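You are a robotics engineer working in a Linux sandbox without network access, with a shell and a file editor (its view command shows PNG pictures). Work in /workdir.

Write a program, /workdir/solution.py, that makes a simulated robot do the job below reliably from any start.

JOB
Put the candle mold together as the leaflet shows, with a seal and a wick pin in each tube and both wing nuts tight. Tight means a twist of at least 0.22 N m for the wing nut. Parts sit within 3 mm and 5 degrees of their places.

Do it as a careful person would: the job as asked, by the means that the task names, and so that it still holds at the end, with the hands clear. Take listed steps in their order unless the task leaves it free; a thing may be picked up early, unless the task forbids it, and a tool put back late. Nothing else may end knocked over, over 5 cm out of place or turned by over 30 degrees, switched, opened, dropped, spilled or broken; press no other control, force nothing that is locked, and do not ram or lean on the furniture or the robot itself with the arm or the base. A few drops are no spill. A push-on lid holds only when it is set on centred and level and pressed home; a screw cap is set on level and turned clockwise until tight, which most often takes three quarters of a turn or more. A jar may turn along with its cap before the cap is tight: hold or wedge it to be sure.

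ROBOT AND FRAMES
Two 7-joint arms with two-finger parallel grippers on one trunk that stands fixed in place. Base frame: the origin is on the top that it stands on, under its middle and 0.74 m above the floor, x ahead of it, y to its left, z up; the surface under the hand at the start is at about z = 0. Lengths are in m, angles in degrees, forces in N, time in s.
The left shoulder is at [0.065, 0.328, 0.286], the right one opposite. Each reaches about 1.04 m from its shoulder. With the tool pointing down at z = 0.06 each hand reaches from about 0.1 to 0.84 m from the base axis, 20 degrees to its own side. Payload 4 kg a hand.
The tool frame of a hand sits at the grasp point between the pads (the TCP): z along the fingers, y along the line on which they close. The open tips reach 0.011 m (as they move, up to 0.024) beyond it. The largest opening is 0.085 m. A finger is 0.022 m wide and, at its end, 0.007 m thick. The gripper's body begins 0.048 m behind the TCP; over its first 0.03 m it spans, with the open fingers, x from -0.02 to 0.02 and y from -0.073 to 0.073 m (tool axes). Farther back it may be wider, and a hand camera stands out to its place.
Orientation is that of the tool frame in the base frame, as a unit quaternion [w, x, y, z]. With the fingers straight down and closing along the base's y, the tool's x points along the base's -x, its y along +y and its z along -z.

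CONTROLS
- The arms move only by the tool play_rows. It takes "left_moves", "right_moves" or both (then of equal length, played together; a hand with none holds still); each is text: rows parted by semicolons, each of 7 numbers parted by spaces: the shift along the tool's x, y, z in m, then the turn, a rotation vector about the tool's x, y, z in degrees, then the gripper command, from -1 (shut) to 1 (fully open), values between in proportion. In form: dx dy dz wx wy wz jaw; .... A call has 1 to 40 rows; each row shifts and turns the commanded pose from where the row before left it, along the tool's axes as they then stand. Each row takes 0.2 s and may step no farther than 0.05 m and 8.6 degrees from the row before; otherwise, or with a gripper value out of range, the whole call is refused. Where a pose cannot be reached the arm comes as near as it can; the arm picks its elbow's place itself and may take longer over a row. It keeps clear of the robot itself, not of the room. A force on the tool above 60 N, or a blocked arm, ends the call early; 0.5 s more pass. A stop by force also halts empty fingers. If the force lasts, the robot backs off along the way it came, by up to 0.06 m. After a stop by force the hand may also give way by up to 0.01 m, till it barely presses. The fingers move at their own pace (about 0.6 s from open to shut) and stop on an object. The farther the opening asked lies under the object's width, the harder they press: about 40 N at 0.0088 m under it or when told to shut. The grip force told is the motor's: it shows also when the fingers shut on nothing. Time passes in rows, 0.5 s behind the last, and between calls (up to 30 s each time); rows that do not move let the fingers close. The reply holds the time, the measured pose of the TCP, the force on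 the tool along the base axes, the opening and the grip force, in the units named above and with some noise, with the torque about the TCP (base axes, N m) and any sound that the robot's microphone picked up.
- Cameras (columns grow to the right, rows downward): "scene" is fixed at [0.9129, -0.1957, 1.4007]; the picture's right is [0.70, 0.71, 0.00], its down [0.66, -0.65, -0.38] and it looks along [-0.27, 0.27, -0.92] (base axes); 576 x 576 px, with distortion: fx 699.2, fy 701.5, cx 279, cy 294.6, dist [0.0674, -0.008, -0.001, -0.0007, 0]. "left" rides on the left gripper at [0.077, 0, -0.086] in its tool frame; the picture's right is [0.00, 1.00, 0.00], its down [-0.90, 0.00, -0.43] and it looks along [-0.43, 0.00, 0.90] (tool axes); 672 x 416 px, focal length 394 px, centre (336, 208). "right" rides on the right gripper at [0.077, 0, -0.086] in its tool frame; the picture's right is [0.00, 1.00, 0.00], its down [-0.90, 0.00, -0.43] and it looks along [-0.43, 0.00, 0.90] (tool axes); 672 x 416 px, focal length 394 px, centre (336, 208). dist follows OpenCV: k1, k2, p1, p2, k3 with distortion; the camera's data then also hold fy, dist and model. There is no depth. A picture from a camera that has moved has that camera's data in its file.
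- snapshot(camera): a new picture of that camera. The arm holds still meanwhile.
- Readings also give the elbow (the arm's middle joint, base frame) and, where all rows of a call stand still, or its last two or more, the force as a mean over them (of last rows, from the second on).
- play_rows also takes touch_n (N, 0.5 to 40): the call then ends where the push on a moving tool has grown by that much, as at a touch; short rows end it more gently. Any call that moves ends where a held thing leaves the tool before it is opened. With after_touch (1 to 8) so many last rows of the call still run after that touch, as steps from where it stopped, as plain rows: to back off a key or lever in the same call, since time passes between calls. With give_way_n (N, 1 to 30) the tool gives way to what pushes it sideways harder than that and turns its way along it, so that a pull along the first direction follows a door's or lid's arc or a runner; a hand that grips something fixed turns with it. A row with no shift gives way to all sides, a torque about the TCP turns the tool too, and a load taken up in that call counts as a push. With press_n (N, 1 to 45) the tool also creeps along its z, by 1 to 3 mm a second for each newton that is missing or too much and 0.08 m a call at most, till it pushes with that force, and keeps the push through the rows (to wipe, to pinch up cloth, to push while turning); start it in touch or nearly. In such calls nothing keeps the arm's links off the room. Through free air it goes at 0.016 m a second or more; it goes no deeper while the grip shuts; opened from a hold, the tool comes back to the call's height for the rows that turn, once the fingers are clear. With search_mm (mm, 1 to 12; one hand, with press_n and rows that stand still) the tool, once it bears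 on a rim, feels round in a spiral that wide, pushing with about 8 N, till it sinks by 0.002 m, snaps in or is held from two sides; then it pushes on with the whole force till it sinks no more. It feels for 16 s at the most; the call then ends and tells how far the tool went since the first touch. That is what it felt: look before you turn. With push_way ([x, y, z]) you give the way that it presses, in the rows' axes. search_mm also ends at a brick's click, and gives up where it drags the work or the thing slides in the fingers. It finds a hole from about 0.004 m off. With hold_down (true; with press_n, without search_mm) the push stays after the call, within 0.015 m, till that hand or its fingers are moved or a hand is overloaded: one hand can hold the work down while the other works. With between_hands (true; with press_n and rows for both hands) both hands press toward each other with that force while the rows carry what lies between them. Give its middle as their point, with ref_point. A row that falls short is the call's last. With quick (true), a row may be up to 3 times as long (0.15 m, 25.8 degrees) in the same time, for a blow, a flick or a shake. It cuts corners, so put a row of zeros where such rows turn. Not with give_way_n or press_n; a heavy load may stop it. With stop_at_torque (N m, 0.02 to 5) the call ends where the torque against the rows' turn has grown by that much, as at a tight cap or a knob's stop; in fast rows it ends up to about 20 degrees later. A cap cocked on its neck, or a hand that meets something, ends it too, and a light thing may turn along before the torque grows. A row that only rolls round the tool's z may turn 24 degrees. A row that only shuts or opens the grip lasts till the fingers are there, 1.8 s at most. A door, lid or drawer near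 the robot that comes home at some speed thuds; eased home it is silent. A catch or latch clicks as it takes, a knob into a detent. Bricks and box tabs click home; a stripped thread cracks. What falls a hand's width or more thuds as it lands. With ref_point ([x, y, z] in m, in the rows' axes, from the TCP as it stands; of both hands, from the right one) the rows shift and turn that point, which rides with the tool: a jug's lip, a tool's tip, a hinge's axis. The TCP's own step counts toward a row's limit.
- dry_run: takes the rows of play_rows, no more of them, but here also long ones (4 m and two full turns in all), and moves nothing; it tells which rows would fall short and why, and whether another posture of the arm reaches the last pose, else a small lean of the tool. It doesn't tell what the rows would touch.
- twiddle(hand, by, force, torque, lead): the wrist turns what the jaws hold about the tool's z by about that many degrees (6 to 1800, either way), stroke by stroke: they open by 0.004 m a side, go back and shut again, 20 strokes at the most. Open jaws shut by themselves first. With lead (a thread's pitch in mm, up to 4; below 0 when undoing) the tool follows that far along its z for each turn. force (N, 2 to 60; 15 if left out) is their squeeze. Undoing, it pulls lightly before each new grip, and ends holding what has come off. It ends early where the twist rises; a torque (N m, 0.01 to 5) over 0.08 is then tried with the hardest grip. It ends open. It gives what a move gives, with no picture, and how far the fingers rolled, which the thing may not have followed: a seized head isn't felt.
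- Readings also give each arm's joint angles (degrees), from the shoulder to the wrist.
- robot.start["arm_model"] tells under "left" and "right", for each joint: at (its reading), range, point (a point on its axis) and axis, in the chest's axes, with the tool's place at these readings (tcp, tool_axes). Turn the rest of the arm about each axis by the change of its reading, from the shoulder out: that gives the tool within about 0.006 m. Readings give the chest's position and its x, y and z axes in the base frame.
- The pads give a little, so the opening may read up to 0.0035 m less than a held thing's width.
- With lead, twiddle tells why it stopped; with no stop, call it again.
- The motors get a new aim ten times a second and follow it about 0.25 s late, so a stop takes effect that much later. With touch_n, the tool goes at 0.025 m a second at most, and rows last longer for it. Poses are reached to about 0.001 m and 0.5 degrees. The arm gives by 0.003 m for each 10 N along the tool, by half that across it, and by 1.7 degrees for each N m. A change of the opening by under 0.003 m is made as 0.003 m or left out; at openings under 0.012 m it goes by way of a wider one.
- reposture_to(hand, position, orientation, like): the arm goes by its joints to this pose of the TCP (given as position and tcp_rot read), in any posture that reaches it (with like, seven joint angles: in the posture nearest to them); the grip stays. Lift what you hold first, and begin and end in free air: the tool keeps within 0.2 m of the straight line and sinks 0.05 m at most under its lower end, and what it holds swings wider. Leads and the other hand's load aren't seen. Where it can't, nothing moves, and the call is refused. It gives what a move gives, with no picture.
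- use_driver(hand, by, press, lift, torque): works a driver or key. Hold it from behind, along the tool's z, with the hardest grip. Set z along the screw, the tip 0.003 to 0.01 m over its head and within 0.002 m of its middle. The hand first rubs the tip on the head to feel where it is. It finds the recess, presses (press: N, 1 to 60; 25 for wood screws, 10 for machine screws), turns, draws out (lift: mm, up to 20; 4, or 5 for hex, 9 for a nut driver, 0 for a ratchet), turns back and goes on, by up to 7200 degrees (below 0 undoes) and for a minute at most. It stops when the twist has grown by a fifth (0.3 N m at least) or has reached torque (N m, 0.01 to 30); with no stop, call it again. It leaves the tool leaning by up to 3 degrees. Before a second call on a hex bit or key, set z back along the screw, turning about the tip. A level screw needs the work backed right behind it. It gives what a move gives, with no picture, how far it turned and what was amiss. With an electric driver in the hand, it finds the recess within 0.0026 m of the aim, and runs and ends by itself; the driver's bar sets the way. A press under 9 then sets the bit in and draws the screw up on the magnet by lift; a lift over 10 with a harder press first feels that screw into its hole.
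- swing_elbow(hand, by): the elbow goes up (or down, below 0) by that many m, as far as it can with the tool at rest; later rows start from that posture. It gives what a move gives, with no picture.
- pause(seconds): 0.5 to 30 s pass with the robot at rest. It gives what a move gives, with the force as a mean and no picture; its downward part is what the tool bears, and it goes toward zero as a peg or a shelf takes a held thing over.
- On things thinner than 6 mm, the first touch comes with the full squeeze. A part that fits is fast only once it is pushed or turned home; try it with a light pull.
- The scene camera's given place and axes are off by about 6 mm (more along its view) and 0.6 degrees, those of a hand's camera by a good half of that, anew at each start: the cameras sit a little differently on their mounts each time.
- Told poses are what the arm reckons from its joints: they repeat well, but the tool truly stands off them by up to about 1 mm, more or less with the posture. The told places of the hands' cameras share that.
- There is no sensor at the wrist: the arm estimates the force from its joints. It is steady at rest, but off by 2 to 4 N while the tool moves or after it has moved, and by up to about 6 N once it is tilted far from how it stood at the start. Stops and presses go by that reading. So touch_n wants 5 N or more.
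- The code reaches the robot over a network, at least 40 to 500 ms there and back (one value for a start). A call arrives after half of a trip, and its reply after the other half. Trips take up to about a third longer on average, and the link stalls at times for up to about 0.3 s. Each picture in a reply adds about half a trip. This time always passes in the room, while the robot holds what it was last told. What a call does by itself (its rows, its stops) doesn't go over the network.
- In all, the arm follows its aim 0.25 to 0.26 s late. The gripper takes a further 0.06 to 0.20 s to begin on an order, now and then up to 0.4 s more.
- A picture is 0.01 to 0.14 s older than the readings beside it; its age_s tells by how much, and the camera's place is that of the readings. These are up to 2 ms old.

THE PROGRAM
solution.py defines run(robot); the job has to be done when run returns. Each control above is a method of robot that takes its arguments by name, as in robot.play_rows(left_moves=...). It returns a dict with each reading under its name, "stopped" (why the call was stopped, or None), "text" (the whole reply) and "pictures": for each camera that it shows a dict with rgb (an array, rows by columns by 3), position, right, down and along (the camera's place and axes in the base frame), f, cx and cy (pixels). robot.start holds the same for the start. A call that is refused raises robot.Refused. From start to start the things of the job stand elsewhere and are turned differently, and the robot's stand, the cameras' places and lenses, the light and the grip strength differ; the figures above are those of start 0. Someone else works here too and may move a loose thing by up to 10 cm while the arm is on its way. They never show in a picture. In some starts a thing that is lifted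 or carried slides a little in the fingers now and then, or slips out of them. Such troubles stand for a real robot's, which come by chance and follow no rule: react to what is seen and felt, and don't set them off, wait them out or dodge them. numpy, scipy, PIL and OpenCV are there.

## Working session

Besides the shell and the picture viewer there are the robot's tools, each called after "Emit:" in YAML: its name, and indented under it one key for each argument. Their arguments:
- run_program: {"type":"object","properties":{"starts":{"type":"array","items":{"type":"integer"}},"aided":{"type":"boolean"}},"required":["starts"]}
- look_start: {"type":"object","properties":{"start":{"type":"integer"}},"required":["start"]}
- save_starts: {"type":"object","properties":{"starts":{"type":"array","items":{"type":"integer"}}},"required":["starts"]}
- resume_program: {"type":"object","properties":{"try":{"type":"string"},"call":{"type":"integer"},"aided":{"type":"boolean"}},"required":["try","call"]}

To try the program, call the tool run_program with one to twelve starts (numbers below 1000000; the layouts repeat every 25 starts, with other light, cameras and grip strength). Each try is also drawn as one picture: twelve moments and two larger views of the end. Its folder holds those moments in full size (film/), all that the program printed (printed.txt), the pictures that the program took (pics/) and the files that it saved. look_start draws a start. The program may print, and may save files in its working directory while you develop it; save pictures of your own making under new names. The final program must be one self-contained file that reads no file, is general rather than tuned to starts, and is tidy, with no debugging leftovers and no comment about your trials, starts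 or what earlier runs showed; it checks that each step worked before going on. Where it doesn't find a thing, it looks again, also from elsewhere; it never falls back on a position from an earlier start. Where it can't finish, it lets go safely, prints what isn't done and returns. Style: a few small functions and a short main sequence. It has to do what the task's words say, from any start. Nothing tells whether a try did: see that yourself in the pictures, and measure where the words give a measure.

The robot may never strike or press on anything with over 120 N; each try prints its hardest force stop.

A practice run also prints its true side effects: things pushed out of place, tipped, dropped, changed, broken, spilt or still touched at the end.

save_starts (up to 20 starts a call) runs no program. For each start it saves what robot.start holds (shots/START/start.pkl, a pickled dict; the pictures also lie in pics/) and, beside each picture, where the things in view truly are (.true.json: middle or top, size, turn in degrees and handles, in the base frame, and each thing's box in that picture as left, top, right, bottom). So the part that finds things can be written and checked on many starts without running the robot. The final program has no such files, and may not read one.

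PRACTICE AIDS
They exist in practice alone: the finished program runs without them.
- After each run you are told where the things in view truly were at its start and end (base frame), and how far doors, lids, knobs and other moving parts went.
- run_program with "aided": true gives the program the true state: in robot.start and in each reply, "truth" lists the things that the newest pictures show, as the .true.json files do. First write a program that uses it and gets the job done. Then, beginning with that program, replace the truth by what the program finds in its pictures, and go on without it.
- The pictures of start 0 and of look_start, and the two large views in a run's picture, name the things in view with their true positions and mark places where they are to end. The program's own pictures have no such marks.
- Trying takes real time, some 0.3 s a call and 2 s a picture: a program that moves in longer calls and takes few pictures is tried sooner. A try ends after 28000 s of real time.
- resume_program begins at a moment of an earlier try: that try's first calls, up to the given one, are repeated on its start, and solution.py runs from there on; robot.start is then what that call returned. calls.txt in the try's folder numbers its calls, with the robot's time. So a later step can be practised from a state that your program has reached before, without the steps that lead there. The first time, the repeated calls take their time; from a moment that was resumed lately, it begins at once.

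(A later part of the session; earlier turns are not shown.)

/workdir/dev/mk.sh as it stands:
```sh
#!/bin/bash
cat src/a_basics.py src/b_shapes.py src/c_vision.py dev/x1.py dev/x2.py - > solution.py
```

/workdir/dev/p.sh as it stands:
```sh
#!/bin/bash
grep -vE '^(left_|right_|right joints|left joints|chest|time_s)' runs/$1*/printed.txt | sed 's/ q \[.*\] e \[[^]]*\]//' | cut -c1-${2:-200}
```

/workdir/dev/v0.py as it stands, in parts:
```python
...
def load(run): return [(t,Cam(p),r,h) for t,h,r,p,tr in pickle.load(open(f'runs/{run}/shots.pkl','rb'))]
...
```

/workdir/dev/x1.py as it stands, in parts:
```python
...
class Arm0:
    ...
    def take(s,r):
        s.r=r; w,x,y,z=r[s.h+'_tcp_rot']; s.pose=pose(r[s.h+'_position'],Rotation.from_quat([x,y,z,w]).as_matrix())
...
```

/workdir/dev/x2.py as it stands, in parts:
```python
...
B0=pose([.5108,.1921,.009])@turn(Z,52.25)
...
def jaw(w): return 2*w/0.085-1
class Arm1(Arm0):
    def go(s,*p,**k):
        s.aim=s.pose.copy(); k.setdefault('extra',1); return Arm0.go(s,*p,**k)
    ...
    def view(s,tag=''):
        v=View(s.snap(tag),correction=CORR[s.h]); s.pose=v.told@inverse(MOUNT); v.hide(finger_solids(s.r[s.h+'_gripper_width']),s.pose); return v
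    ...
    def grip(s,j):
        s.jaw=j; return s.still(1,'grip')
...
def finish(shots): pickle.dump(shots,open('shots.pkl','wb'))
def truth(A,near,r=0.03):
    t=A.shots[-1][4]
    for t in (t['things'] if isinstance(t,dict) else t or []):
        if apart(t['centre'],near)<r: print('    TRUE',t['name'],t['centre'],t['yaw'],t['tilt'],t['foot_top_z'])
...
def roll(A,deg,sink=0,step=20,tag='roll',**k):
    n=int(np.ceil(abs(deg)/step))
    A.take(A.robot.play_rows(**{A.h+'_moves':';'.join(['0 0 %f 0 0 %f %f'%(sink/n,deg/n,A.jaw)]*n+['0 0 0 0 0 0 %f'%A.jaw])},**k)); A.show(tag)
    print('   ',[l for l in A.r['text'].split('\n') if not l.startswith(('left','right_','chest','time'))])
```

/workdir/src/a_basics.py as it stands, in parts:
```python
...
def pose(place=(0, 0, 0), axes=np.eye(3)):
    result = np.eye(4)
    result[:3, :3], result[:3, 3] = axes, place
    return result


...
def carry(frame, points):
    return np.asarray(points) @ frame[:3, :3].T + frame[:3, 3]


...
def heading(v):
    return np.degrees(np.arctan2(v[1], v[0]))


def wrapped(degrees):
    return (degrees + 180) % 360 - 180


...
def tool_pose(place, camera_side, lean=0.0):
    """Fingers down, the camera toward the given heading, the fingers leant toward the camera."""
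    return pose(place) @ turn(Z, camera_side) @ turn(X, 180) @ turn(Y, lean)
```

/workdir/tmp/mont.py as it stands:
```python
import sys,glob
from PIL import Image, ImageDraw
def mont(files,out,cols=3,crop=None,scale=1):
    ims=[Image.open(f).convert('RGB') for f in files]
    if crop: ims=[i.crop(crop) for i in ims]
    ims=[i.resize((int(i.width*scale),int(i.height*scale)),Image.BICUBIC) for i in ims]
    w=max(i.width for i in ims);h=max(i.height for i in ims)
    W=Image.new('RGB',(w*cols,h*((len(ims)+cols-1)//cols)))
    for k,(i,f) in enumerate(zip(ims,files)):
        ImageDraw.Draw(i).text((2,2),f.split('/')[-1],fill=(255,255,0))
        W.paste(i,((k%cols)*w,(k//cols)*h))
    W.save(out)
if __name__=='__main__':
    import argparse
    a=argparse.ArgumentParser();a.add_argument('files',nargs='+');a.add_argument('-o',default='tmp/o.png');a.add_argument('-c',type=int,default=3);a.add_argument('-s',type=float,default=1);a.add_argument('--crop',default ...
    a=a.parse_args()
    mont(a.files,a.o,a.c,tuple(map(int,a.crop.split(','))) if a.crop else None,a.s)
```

Emit:
resume_program:
  try: "013_start0"
  call: 153
  aided: true

```text
start 0: the program ran to its end; ended at 361 s after 6 calls; force stops 0; side effects: mold nut0 is still touched; picture: runs/014_start0/film.png
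truly, at the start (base frame, m): mold tube middle [0.356, 0.04, 0.059], turned 52.0 degrees; rubber seal middle [0.437, -0.082, 0.018], turned 9.0 degrees; wick pin middle [0.424, -0.01, 0.077], turned 52.0 degrees; mold tube middle [0.226, -0.064, 0.059], turned -116.0 degrees; rubber seal middle [0.328, -0.023, 0.018], turned -26.0 degrees; wick pin middle [0.376, -0.076, 0.077], turned 52.0 degrees; mold tube middle [0.742, 0.578, 0.05], turned 23.0 degrees; rubber seal middle [0.751, 0.129, 0.009], turned -163.0 degrees; wick pin middle [0.686, 0.33, 0.077], turned 52.0 degrees; mold tube middle [0.738, 0.474, 0.059], turned -59.0 degrees; rubber seal middle [0.614, 0.523, 0.014], turned 70.0 degrees; wick pin middle [0.734, 0.392, 0.077], turned 52.0 degrees; pouring pan middle [0.602, 0.121, 0.025], turned 52.0 degrees; fiber washer middle [0.362, -0.148, 0.021], turned 52.0 degrees; fiber washer middle [0.803, 0.422, 0.021], turned 52.0 degrees; wing nut middle [0.287, -0.194, 0.007], turned 175.0 degrees
truly, at the end (base frame, m): mold tube middle [0.458, 0.123, 0.076], turned -38.0 degrees; wick pin middle [0.455, 0.126, 0.091], turned 52.0 degrees; mold tube middle [0.226, -0.064, 0.059], turned -116.0 degrees; rubber seal middle [0.328, -0.023, 0.018], turned -26.0 degrees; wick pin middle [0.376, -0.076, 0.077], turned 52.0 degrees; mold tube middle [0.742, 0.578, 0.05], turned 23.0 degrees; rubber seal middle [0.751, 0.129, 0.009], turned -163.0 degrees; wick pin middle [0.686, 0.33, 0.077], turned 52.0 degrees; mold tube middle [0.738, 0.474, 0.059], turned -59.0 degrees; rubber seal middle [0.614, 0.523, 0.014], turned 70.0 degrees; wick pin middle [0.734, 0.393, 0.077], turned 52.0 degrees; pouring pan middle [0.512, 0.192, 0.134], turned 52.0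 degrees; fiber washer middle [0.426, 0.083, 0.132], turned 144.0 degrees; fiber washer middle [0.803, 0.422, 0.021], turned 52.0 degrees; wing nut middle [0.427, 0.083, 0.145], turned 170.0 degrees; wing nut middle [0.706, 0.408, 0.015], turned 49.0 degrees
grip right 233.0 [0.4264, 0.0828, 0.1731] err [0. 0. 0.] [0. 0. 0.] F [0.0, -0.8, 3.6] T [0.15, 0.2, 0.22] w 0.0455 0.1 q [78.5, 49.9, 61.9, 77.1, -43.8, 77.7, -173.7] e [0.1328, -0.0131, 0.552] None
back right 235.9 [0.4267, 0.0825, 0.1724] err [ 0.3 -0.3 -0.7] [ -0.4   0.1 179.9] F [-0.2, -0.6, 0.6] T [0.0, 0.06, 0.03] w 0.0455 0.1 q [18.3, 56.8, -69.1, 74.5, 52.5, 81.5, -60.4] e [0.3941, -0.23, 0.5209] None
    ["right joints allow a turn about the tool's z of: [190.0, -240.0]"]
twiddle right 299.8 [0.4265, 0.083, 0.1715] err [ 0.1  0.2 -1.6] [ -0.2  -0.  179.6] F [-0.1, -0.4, 0.6] T [-0.01, 0.11, 0.17] w 0.0535 0.1 q [47.0, 39.1, -2.4, 75.6, 1.8, 65.0, -26.2] e [0.2451, -0.14, 0.6121] None
    ['fingers rolled: 720.0', 'strokes: 6']
    TRUE fiber washer [0.427, 0.083, 0.133] 145.0 0 [0.131, 0.135]
    TRUE wing nut [0.427, 0.083, 0.147] 113.0 0 [0.136, 0.158]
twiddle right 361.0 [0.426, 0.0829, 0.1695] err [-0.4  0.1 -3.6] [   0.8   -0.4 -146.3] F [2.4, 1.4, 0.0] T [-0.19, 0.3, 0.2] w 0.004 36.2 q [50.3, 38.6, 3.4, 76.8, -2.1, 63.7, -57.4] e [0.2318, -0.131, 0.614] the grip shut on nothing
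    ['fingers rolled: 620.0', 'strokes: 5', 'stopped: the grip shut on nothing']
    TRUE fiber washer [0.426, 0.083, 0.132] 144.0 0 [0.13, 0.134]
    TRUE wing nut [0.427, 0.083, 0.145] 170.0 0 [0.134, 0.156]
```

```bash
cd /workdir && ls runs | tail -1; dev/p.sh 014 450 | grep -v '^stopped'
```

```text
014_start0
grip right 233.0 [0.4264, 0.0828, 0.1731] err [0. 0. 0.] [0. 0. 0.] F [0.0, -0.8, 3.6] T [0.15, 0.2, 0.22] w 0.0455 0.1 None
back right 235.9 [0.4267, 0.0825, 0.1724] err [ 0.3 -0.3 -0.7] [ -0.4   0.1 179.9] F [-0.2, -0.6, 0.6] T [0.0, 0.06, 0.03] w 0.0455 0.1 None
    ["right joints allow a turn about the tool's z of: [190.0, -240.0]"]
twiddle right 299.8 [0.4265, 0.083, 0.1715] err [ 0.1  0.2 -1.6] [ -0.2  -0.  179.6] F [-0.1, -0.4, 0.6] T [-0.01, 0.11, 0.17] w 0.0535 0.1 None
    ['fingers rolled: 720.0', 'strokes: 6']
    TRUE fiber washer [0.427, 0.083, 0.133] 145.0 0 [0.131, 0.135]
    TRUE wing nut [0.427, 0.083, 0.147] 113.0 0 [0.136, 0.158]
twiddle right 361.0 [0.426, 0.0829, 0.1695] err [-0.4  0.1 -3.6] [   0.8   -0.4 -146.3] F [2.4, 1.4, 0.0] T [-0.19, 0.3, 0.2] w 0.004 36.2 the grip shut on nothing
    ['fingers rolled: 620.0', 'strokes: 5', 'stopped: the grip shut on nothing']
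    TRUE fiber washer [0.426, 0.083, 0.132] 144.0 0 [0.13, 0.134]
    TRUE wing nut [0.427, 0.083, 0.145] 170.0 0 [0.134, 0.156]
```

```bash
cd /workdir && cat runs/014_start0/calls.txt | tail -6; dev/mk.sh <<'E'
def run(robot):
    shots=[];L=Arm1(robot,'left',shots);R=Arm1(robot,'right',shots)
    st=carry(B0,[-.138,0,.122])
    try:
        R.jaw=jaw(0.046); R.go(tool_pose([0.4265,0.083,0.170],23+90-90)); 
        R.view('turn'); truth(R,st,.02)
        done=False
        for i in range(7):
            R.grip(-1)
            for k in range(9):
                a=heading(R.pose[:3,0])
                R.take(robot.play_rows(right_moves='0 0 0.00007 0 0 20 -1;0 0 0 0 0 0 -1;0 0 0 0 0 0 -1'))
                extra=[l for l in R.r['text'].split('\n') if not l.startswith(('left','right','chest','time'))]
                print(i,k,'turned %.1f'%wrapped(a-heading(R.pose[:3,0])),R.r['right_position'],R.r['right_torque'],R.r['right_wrist_force'],R.r['right_gripper_width'],extra)
                if abs(R.r['right_torque'][2])>0.4: R.view('turn'); truth(R,st,.02); done+=1
                if done>4: return
            R.view('turn'); truth(R,st,.02)
            R.grip(jaw(0.046)); roll(R,-180,tag='back')
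    finally: finish(shots)
E
```

```text
154 233.0 s play_rows
155 235.9 s play_rows
156 299.8 s twiddle
157 299.9 s snapshot
158 361.0 s twiddle
159 361.1 s snapshot
```

Emit:
resume_program:
  try: "014_start0"
  call: 156
  aided: true

```text
start 0: the program ran to its end; ended at 384 s after 64 calls; force stops 0; side effects: mold nut0 is still touched; picture: runs/015_start0/film.png
truly, at the start (base frame, m): mold tube middle [0.356, 0.04, 0.059], turned 52.0 degrees; rubber seal middle [0.437, -0.082, 0.018], turned 9.0 degrees; wick pin middle [0.424, -0.01, 0.077], turned 52.0 degrees; mold tube middle [0.226, -0.064, 0.059], turned -116.0 degrees; rubber seal middle [0.328, -0.023, 0.018], turned -26.0 degrees; wick pin middle [0.376, -0.076, 0.077], turned 52.0 degrees; mold tube middle [0.742, 0.578, 0.05], turned 23.0 degrees; rubber seal middle [0.751, 0.129, 0.009], turned -163.0 degrees; wick pin middle [0.686, 0.33, 0.077], turned 52.0 degrees; mold tube middle [0.738, 0.474, 0.059], turned -59.0 degrees; rubber seal middle [0.614, 0.523, 0.014], turned 70.0 degrees; wick pin middle [0.734, 0.392, 0.077], turned 52.0 degrees; pouring pan middle [0.602, 0.121, 0.025], turned 52.0 degrees; fiber washer middle [0.362, -0.148, 0.021], turned 52.0 degrees; fiber washer middle [0.803, 0.422, 0.021], turned 52.0 degrees; wing nut middle [0.287, -0.194, 0.007], turned 175.0 degrees
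truly, at the end (base frame, m): mold tube middle [0.458, 0.123, 0.076], turned -38.0 degrees; wick pin middle [0.455, 0.126, 0.091], turned 52.0 degrees; mold tube middle [0.226, -0.064, 0.059], turned -116.0 degrees; rubber seal middle [0.328, -0.023, 0.018], turned -26.0 degrees; wick pin middle [0.376, -0.076, 0.077], turned 52.0 degrees; mold tube middle [0.742, 0.578, 0.05], turned 23.0 degrees; rubber seal middle [0.751, 0.129, 0.009], turned -163.0 degrees; wick pin middle [0.686, 0.33, 0.077], turned 52.0 degrees; mold tube middle [0.738, 0.474, 0.059], turned -59.0 degrees; rubber seal middle [0.614, 0.524, 0.014], turned 70.0 degrees; wick pin middle [0.734, 0.393, 0.077], turned 52.0 degrees; pouring pan middle [0.512, 0.192, 0.134], turned 52.0 degrees; fiber washer middle [0.426, 0.083, 0.132], turned 144.0 degrees; fiber washer middle [0.803, 0.422, 0.021], turned 52.0 degrees; wing nut middle [0.427, 0.083, 0.145], turned 146.0 degrees; wing nut middle [0.706, 0.409, 0.015], turned 49.0 degrees
 0.05] [0.6, 0.3, 1.1] 0.036 []
3 3 turned 19.8 [0.4266, 0.0833, 0.1666] [-0.48, -0.09, 0.06] [-0.7, 2.3, 0.1] 0.036 []
3 4 turned 19.4 [0.4266, 0.0835, 0.1666] [-0.1, 0.13, 0.48] [0.1, -0.1, 1.6] 0.036 []
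    TRUE fiber washer [0.426, 0.083, 0.132] 144.0 0 [0.13, 0.134]
    TRUE wing nut [0.427, 0.083, 0.145] -166.0 0 [0.134, 0.156]
3 5 turned 20.2 [0.4267, 0.0834, 0.1663] [0.18, 0.05, 0.16] [0.3, -1.3, -1.2] 0.036 []
3 6 turned 20.8 [0.4264, 0.0829, 0.1659] [-0.13, 0.41, -0.36] [5.2, -0.1, 1.8] 0.032 []
3 7 turned 19.8 [0.4267, 0.0834, 0.1696] [-0.22, -0.08, -0.09] [-0.5, -1.6, 0.3] 0.004 ['stopped in row 3 (right hand): the held thing left the tool; the commanded pose is now the measured one']
3 8 turned 19.7 [0.4268, 0.0832, 0.1695] [-0.09, 0.0, 0.13] [0.0, -1.5, -0.8] 0.004 []
    TRUE fiber washer [0.426, 0.083, 0.132] 144.0 0 [0.13, 0.134]
    TRUE wing nut [0.427, 0.083, 0.145] -157.0 0 [0.134, 0.156]
grip right 373.2 [0.4269, 0.0833, 0.1685] err [ 0.4  0.3 -1.5] [  -0.     0.2 -179.4] F [-0.6, -1.3, 0.8] T [0.08, 0.02, 0.01] w 0.046 0.1 q [83.5, 66.0, 91.0, 77.3, -66.9, 96.0, -162.4] e [0.1148, 0.053, 0.451] None
back right 376.2 [0.4269, 0.0833, 0.1683] err [ 0.4  0.3 -1.7] [-0.1  0.1  0.4] F [-1.1, 0.0, -0.9] T [-0.12, 0.0, 0.04] w 0.046 0.2 q [29.9, 44.6, -35.7, 74.6, 26.2, 68.9, -44.4] e [0.3171, -0.19, 0.5881] None
    ["right joints allow a turn about the tool's z of: [190.0, -240.0]"]
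grip right 377.7 [0.4276, 0.0835, 0.1701] err [1.1 0.5 0.1] [0.  0.4 0.4] F [-0.3, -0.3, 2.0] T [-0.11, 0.05, 0.0] w 0.004 36.2 q [29.9, 44.4, -35.7, 74.5, 26.1, 68.9, -44.4] e [0.3158, -0.19, 0.5891] None
4 0 turned 19.6 [0.4277, 0.0831, 0.1701] [0.02, 0.11, 0.43] [-0.3, -2.7, 4.0] 0.004 []
    TRUE fiber washer [0.426, 0.083, 0.132] 144.0 0 [0.13, 0.134]
    TRUE wing nut [0.427, 0.083, 0.145] -177.0 0 [0.134, 0.156]
4 1 turned 19.4 [0.4274, 0.0829, 0.1702] [-0.14, -0.05, 0.77] [0.7, -2.8, 3.6] 0.0045 []
    TRUE fiber washer [0.426, 0.083, 0.132] 144.0 0 [0.13, 0.134]
    TRUE wing nut [0.427, 0.083, 0.145] 165.0 0 [0.134, 0.156]
4 2 turned 19.5 [0.4273, 0.0828, 0.1703] [-0.24, -0.29, 0.82] [-0.7, -1.9, 4.9] 0.008 []
    TRUE fiber washer [0.426, 0.083, 0.132] 144.0 0 [0.13, 0.134]
    TRUE wing nut [0.427, 0.083, 0.145] 154.0 0 [0.134, 0.156]
4 3 turned 19.5 [0.4268, 0.083, 0.1701] [-0.07, 0.16, 1.25] [-0.9, -2.5, 3.8] 0.0127 []
    TRUE fiber washer [0.426, 0.083, 0.132] 144.0 0 [0.13, 0.134]
    TRUE wing nut [0.427, 0.083, 0.145] 146.0 0 [0.134, 0.156]
```

```bash
cd /workdir && ls runs | tail -1; dev/p.sh 015 250 | grep -v '^stopped'
```

```text
015_start0
go right 300.8 [0.4267, 0.0831, 0.1691] err [ 0.2  0.1 -0.9] [-0.1  0.3  0. ] F [0.2, 0.4, 1.0] T [-0.22, 0.12, 0.16] w 0.0455 0.1 None
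    TRUE fiber washer [0.427, 0.083, 0.133] 145.0 0 [0.131, 0.135]
    TRUE wing nut [0.427, 0.083, 0.147] 113.0 0 [0.136, 0.158]
grip right 302.8 [0.4267, 0.0829, 0.1693] err [ 0.2 -0.1 -0.7] [ 0.  -0.1  0. ] F [0.3, 0.2, 1.7] T [-0.25, 0.06, 0.12] w 0.036 39.3 None
0 0 turned 20.0 [0.4267, 0.083, 0.1692] [-0.11, 0.11, 0.11] [0.6, -0.4, 0.8] 0.036 []
0 1 turned 20.1 [0.4267, 0.083, 0.1692] [-0.15, 0.3, 0.15] [1.2, 0.2, -0.2] 0.036 []
0 2 turned 20.1 [0.4266, 0.083, 0.1691] [-0.02, 0.09, 0.07] [0.2, 0.3, -0.1] 0.036 []
0 3 turned 19.8 [0.4267, 0.083, 0.169] [-0.11, 0.08, 0.03] [-0.5, 0.6, 1.4] 0.036 []
0 4 turned 20.3 [0.4267, 0.0831, 0.169] [-0.29, -0.16, 0.07] [-0.8, 0.6, 0.5] 0.036 []
0 5 turned 20.0 [0.4268, 0.083, 0.1689] [0.04, 0.31, 0.16] [1.0, -1.4, 1.5] 0.036 []
0 6 turned 19.9 [0.4268, 0.083, 0.1688] [-0.12, 0.21, 0.16] [3.1, -1.5, 1.6] 0.036 []
0 7 turned 20.0 [0.4268, 0.083, 0.1687] [-0.1, 0.34, 0.1] [2.9, -1.8, 0.3] 0.036 []
0 8 turned 20.3 [0.4268, 0.083, 0.1687] [0.08, 0.27, 0.18] [2.6, -3.2, 0.5] 0.036 []
    TRUE fiber washer [0.427, 0.083, 0.133] 145.0 0 [0.131, 0.135]
    TRUE wing nut [0.427, 0.083, 0.147] -67.0 0 [0.136, 0.158]
grip right 316.0 [0.4264, 0.0836, 0.1686] err [-0.1  0.6 -1.4] [  -0.4   -0.1 -179.8] F [0.8, 0.2, 0.2] T [-0.07, 0.21, 0.12] w 0.0455 0.0 None
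back right 319.1 [0.427, 0.0834, 0.1686] err [ 0.5  0.4 -1.4] [0.1 0.  0. ] F [1.2, -1.1, 0.7] T [-0.04, 0.26, 0.1] w 0.0455 0.0 None
    ["right joints allow a turn about the tool's z of: [190.0, -240.0]"]
grip right 320.6 [0.4269, 0.083, 0.1687] err [ 0.4  0.  -1.3] [ 0.1 -0.1  0.2] F [0.9, -0.7, 0.9] T [-0.14, 0.24, 0.06] w 0.036 39.7 None
1 0 turned 20.0 [0.4269, 0.083, 0.1686] [-0.08, 0.49, 0.11] [2.4, -0.8, 1.0] 0.036 []
1 1 turned 20.1 [0.4269, 0.083, 0.1685] [-0.15, 0.1, 0.14] [-0.1, -0.6, 2.8] 0.036 []
1 2 turned 20.1 [0.4269, 0.0829, 0.1684] [-0.22, 0.09, 0.01] [1.9, -1.3, -1.8] 0.036 []
1 3 turned 20.3 [0.4268, 0.083, 0.1684] [-0.12, 0.04, 0.03] [1.4, -1.9, 1.0] 0.036 []
1 4 turned 19.9 [0.4268, 0.0829, 0.1683] [-0.05, 0.24, 0.12] [3.0, -1.5, 0.0] 0.036 []
1 5 turned 19.8 [0.4268, 0.083, 0.1682] [-0.11, 0.32, 0.04] [1.9, -0.4, 1.5] 0.036 []
1 6 turned 20.0 [0.4268, 0.0829, 0.1681] [0.14, 0.14, 0.16] [-0.2, -2.1, 0.7] 0.036 []
1 7 turned 20.0 [0.4268, 0.0829, 0.1681] [-0.07, -0.03, 0.18] [-0.2, -0.4, 1.2] 0.036 []
1 8 turned 20.0 [0.4267, 0.083, 0.1678] [-0.09, 0.04, 0.12] [-0.1, -0.2, 0.6] 0.036 []
    TRUE fiber washer [0.426, 0.083, 0.133] 145.0 0 [0.131, 0.135]
    TRUE wing nut [0.427, 0.083, 0.146] 113.0 0 [0.135, 0.157]
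grip right 333.6 [0.4267, 0.083, 0.1678] err [ 0.2  0.  -2.2] [  -0.4   -0.1 -179.7] F [-0.1, -0.2, 0.6] T [-0.09, 0.06, 0.13] w 0.0455 0.1 None
back right 336.8 [0.4271, 0.0834, 0.1682] err [ 0.6  0.4 -1.8] [-0.   0.1  0.2] F [1.1, 0.5, 0.4] T [-0.15, 0.38, 0.19] w 0.0455 0.1 None
    ["right joints allow a turn about the tool's z of: [190.0, -240.0]"]
grip right 338.6 [0.4271, 0.0832, 0.1682] err [ 0.6  0.2 -1.8] [-0.   0.1  0.2] F [2.6, -1.5, 0.4] T [-0.11, 0.39, 0.17] w 0.036 39.4 None
2 0 turned 20.0 [0.4271, 0.0831, 0.1681] [-0.04, 0.1, 0.14] [1.9, -2.8, 0.3] 0.036 []
2 1 turned 20.0 [0.4271, 0.0829, 0.168] [0.01, 0.1, 0.07] [1.6, -2.8, 1.5] 0.036 []
2 2 turned 20.2 [0.427, 0.0828, 0.1679] [0.09, 0.25, 0.07] [1.4, -3.8, 0.4] 0.036 []
2 3 turned 19.6 [0.4269, 0.0827, 0.1679] [-0.16, 0.57, 0.01] [3.5, -2.2, -0.3] 0.036 []
2 4 turned 20.2 [0.4267, 0.0827, 0.1678] [-0.2, 0.24, 0.11] [2.3, -2.0, 0.9] 0.036 []
2 5 turned 20.0 [0.4266, 0.0826, 0.1677] [0.12, 0.08, 0.14] [0.7, -5.3, 2.4] 0.036 []
2 6 turned 20.0 [0.4264, 0.0827, 0.1676] [-0.15, 0.03, 0.17] [-1.3, -4.3, 1.1] 0.036 []
2 7 turned 20.2 [0.4263, 0.0828, 0.1676] [-0.08, 0.17, 0.03] [-1.6, -5.5, 1.6] 0.036 []
2 8 turned 20.0 [0.4263, 0.083, 0.1675] [0.0, 0.14, 0.11] [-1.7, -6.1, 3.1] 0.036 []
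    TRUE fiber washer [0.426, 0.083, 0.132] 144.0 0 [0.13, 0.134]
    TRUE wing nut [0.427, 0.083, 0.145] -67.0 0 [0.134, 0.156]
grip right 352.6 [0.4262, 0.0831, 0.1675] err [-0.3  0.1 -2.5] [  -0.4    0.1 -179.6] F [0.2, -0.3, 0.6] T [0.03, 0.04, 0.09] w 0.0455 0.1 None
back right 355.8 [0.4265, 0.0832, 0.1666] err [ 0.   0.2 -3.4] [0.1 0.  0.4] F [1.2, 0.8, -0.5] T [-0.33, 0.13, 0.19] w 0.0455 0.0 None
    ["right joints allow a turn about the tool's z of: [190.0, -240.0]"]
grip right 357.4 [0.4264, 0.0832, 0.167] err [-0.1  0.2 -3. ] [0.1 0.  0.4] F [1.2, 0.7, -0.2] T [-0.32, 0.14, 0.2] w 0.036 39.8 None
3 0 turned 20.0 [0.4265, 0.0833, 0.1669] [0.05, 0.27, 0.07] [1.0, -0.5, -0.1] 0.036 []
3 1 turned 19.9 [0.4265, 0.0833, 0.1668] [0.17, 0.22, 0.02] [0.7, -0.8, 1.9] 0.036 []
3 2 turned 20.2 [0.4265, 0.0833, 0.1667] [-0.21, 0.1, 0.05] [0.6, 0.3, 1.1] 0.036 []
3 3 turned 19.8 [0.4266, 0.0833, 0.1666] [-0.48, -0.09, 0.06] [-0.7, 2.3, 0.1] 0.036 []
3 4 turned 19.4 [0.4266, 0.0835, 0.1666] [-0.1, 0.13, 0.48] [0.1, -0.1, 1.6] 0.036 []
    TRUE fiber washer [0.426, 0.083, 0.132] 144.0 0 [0.13, 0.134]
    TRUE wing nut [0.427, 0.083, 0.145] -166.0 0 [0.134, 0.156]
3 5 turned 20.2 [0.4267, 0.0834, 0.1663] [0.18, 0.05, 0.16] [0.3, -1.3, -1.2] 0.036 []
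3 6 turned 20.8 [0.4264, 0.0829, 0.1659] [-0.13, 0.41, -0.36] [5.2, -0.1, 1.8] 0.032 []
3 7 turned 19.8 [0.4267, 0.0834, 0.1696] [-0.22, -0.08, -0.09] [-0.5, -1.6, 0.3] 0.004 ['stopped in row 3 (right hand): the held thing left the tool; the commanded pose is now the measured one']
3 8 turned 19.7 [0.4268, 0.0832, 0.1695] [-0.09, 0.0, 0.13] [0.0, -1.5, -0.8] 0.004 []
    TRUE fiber washer [0.426, 0.083, 0.132] 144.0 0 [0.13, 0.134]
    TRUE wing nut [0.427, 0.083, 0.145] -157.0 0 [0.134, 0.156]
grip right 373.2 [0.4269, 0.0833, 0.1685] err [ 0.4  0.3 -1.5] [  -0.     0.2 -179.4] F [-0.6, -1.3, 0.8] T [0.08, 0.02, 0.01] w 0.046 0.1 None
back right 376.2 [0.4269, 0.0833, 0.1683] err [ 0.4  0.3 -1.7] [-0.1  0.1  0.4] F [-1.1, 0.0, -0.9] T [-0.12, 0.0, 0.04] w 0.046 0.2 None
    ["right joints allow a turn about the tool's z of: [190.0, -240.0]"]
grip right 377.7 [0.4276, 0.0835, 0.1701] err [1.1 0.5 0.1] [0.  0.4 0.4] F [-0.3, -0.3, 2.0] T [-0.11, 0.05, 0.0] w 0.004 36.2 None
4 0 turned 19.6 [0.4277, 0.0831, 0.1701] [0.02, 0.11, 0.43] [-0.3, -2.7, 4.0] 0.004 []
    TRUE fiber washer [0.426, 0.083, 0.132] 144.0 0 [0.13, 0.134]
    TRUE wing nut [0.427, 0.083, 0.145] -177.0 0 [0.134, 0.156]
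4 1 turned 19.4 [0.4274, 0.0829, 0.1702] [-0.14, -0.05, 0.77] [0.7, -2.8, 3.6] 0.0045 []
    TRUE fiber washer [0.426, 0.083, 0.132] 144.0 0 [0.13, 0.134]
    TRUE wing nut [0.427, 0.083, 0.145] 165.0 0 [0.134, 0.156]
4 2 turned 19.5 [0.4273, 0.0828, 0.1703] [-0.24, -0.29, 0.82] [-0.7, -1.9, 4.9] 0.008 []
    TRUE fiber washer [0.426, 0.083, 0.132] 144.0 0 [0.13, 0.134]
    TRUE wing nut [0.427, 0.083, 0.145] 154.0 0 [0.134, 0.156]
4 3 turned 19.5 [0.4268, 0.083, 0.1701] [-0.07, 0.16, 1.25] [-0.9, -2.5, 3.8] 0.0127 []
    TRUE fiber washer [0.426, 0.083, 0.132] 144.0 0 [0.13, 0.134]
    TRUE wing nut [0.427, 0.083, 0.145] 146.0 0 [0.134, 0.156]
```

```bash
cd /workdir && python - <<'E'
import json,glob,collections,pickle
c=collections.Counter()
for f in glob.glob('shots/*/pics/*.true.json'):
    for t in json.load(open(f))['things']:
        c[t['name']]+=1
        if t['name'] not in('mold tube','rubber seal','wick pin','fiber washer','wing nut','pouring pan'): print(f,{k:v for k,v in t.items() if k!='box'})
print(c)
d=pickle.load(open('shots/0/start.pkl','rb')); print(d['arm_model']['right']); print(d['pictures']['scene'].keys())
E
grep -h -i 'fall short\|would' runs/*/printed.txt | head -5
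```

```text
shots/21/pics/000_scene.true.json {'name': 'candle mold leaflet', 'centre': [0.284, 0.272, 0.133], 'size': [0.42, 0.193, 0.265], 'yaw': 44.0, 'tilt': 0, 'foot_top_z': [0.0, 0.265]}
shots/21/pics/000_right.true.json {'name': 'candle mold leaflet', 'centre': [0.284, 0.272, 0.133], 'size': [0.42, 0.193, 0.265], 'yaw': 44.0, 'tilt': 0, 'foot_top_z': [0.0, 0.265]}
shots/21/pics/000_left.true.json {'name': 'candle mold leaflet', 'centre': [0.284, 0.272, 0.133], 'size': [0.42, 0.193, 0.265], 'yaw': 44.0, 'tilt': 0, 'foot_top_z': [0.0, 0.265]}
shots/7/pics/000_scene.true.json {'name': 'candle mold base', 'centre': [0.432, 0.069, 0.076], 'size': [0.31, 0.085, 0.134], 'yaw': 34.0, 'tilt': 0, 'foot_top_z': [0.009, 0.143]}
shots/7/pics/000_right.true.json {'name': 'candle mold base', 'centre': [0.432, 0.069, 0.076], 'size': [0.31, 0.085, 0.134], 'yaw': 34.0, 'tilt': 0, 'foot_top_z': [0.009, 0.143]}
shots/7/pics/000_left.true.json {'name': 'candle mold base', 'centre': [0.432, 0.069, 0.076], 'size': [0.31, 0.085, 0.134], 'yaw': 34.0, 'tilt': 0, 'foot_top_z': [0.009, 0.143]}
shots/10/pics/000_scene.true.json {'name': 'candle mold base', 'centre': [0.448, 0.089, 0.076], 'size': [0.31, 0.085, 0.134], 'yaw': 53.0, 'tilt': 0, 'foot_top_z': [0.009, 0.143]}
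shots/10/pics/000_scene.true.json {'name': 'candle mold board', 'centre': [0.472, 0.071, 0.02], 'size': [0.8, 0.28, 0.039], 'yaw': 53.0, 'tilt': 0, 'foot_top_z': [0.0, 0.039]}
shots/10/pics/000_right.true.json {'name': 'candle mold base', 'centre': [0.448, 0.089, 0.076], 'size': [0.31, 0.085, 0.134], 'yaw': 53.0, 'tilt': 0, 'foot_top_z': [0.009, 0.143]}
shots/10/pics/000_right.true.json {'name': 'candle mold board', 'centre': [0.472, 0.071, 0.02], 'size': [0.8, 0.28, 0.039], 'yaw': 53.0, 'tilt': 0, 'foot_top_z': [0.0, 0.039]}
shots/10/pics/000_left.true.json {'name': 'candle mold base', 'centre': [0.448, 0.089, 0.076], 'size': [0.31, 0.085, 0.134], 'yaw': 53.0, 'tilt': 0, 'foot_top_z': [0.009, 0.143]}
shots/10/pics/000_left.true.json {'name': 'candle mold board', 'centre': [0.472, 0.071, 0.02], 'size': [0.8, 0.28, 0.039], 'yaw': 53.0, 'tilt': 0, 'foot_top_z': [0.0, 0.039]}
Counter({'mold tube': 273, 'rubber seal': 273, 'wick pin': 261, 'fiber washer': 129, 'wing nut': 87, 'pouring pan': 69, 'candle mold base': 6, 'candle mold leaflet': 3, 'candle mold board': 3})
{'at': [43.25, 21.47, -2.21, 89.63, 0.86, 68.96, 134.38], 'range': [[-175.0, 175.0], [-126.0, 126.0], [-175.0, 175.0], [2.0, 145.0], [-175.0, 175.0], [-117.0, 117.0], [-175.0, 175.0]], 'point': [[0.06, -0.33, -0.1283], [0.0637, -0.3339, 0.0], [0.1241, -0.2858, 0.1958], [0.1757, -0.2286, 0.3917], [0.3072, -0.0851, 0.3168], [0.3762, -0.0143, 0.2787], [0.3759, -0.0142, 0.1113]], 'axis': [[0.0, 0.0, 1.0], [-0.6852, 0.7284, 0.0], [-0.2666, -0.2508, -0.9306], [-0.7109, 0.7032, 0.0141], [-0.6526, -0.6669, 0.3597], [-0.7147, 0.6994, 0.0002], [0.0006, 0.0003, 1.0]], 'slides': [False, False, False, False, False, False, False], 'tcp': [0.3759, -0.0143, -0.0308], 'tool_axes': [[-1.0, 0.0, 0.0006], [0.0, 1.0, -0.0003], [-0.0006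, -0.0003, -1.0]]}
dict_keys(['position', 'right', 'down', 'along', 'f', 'cx', 'cy', 'fy', 'dist', 'model', 'age_s', 'rgb'])
right hand would fall short: row 2 (row 2: joint 4 at its end (1 is at the shoulder); short by 0.253 m and 0.0 degrees; no clear posture reaches the last pose from here)
```

```bash
cd /workdir && python tmp/mont.py $(for s in 2 4 5 6 8 9 10 11 14 16 18 23; do echo shots/$s/pics/000_scene.png; done) -o tmp/o.png -c 4 -s 0.87
```

```text
(no output)
```

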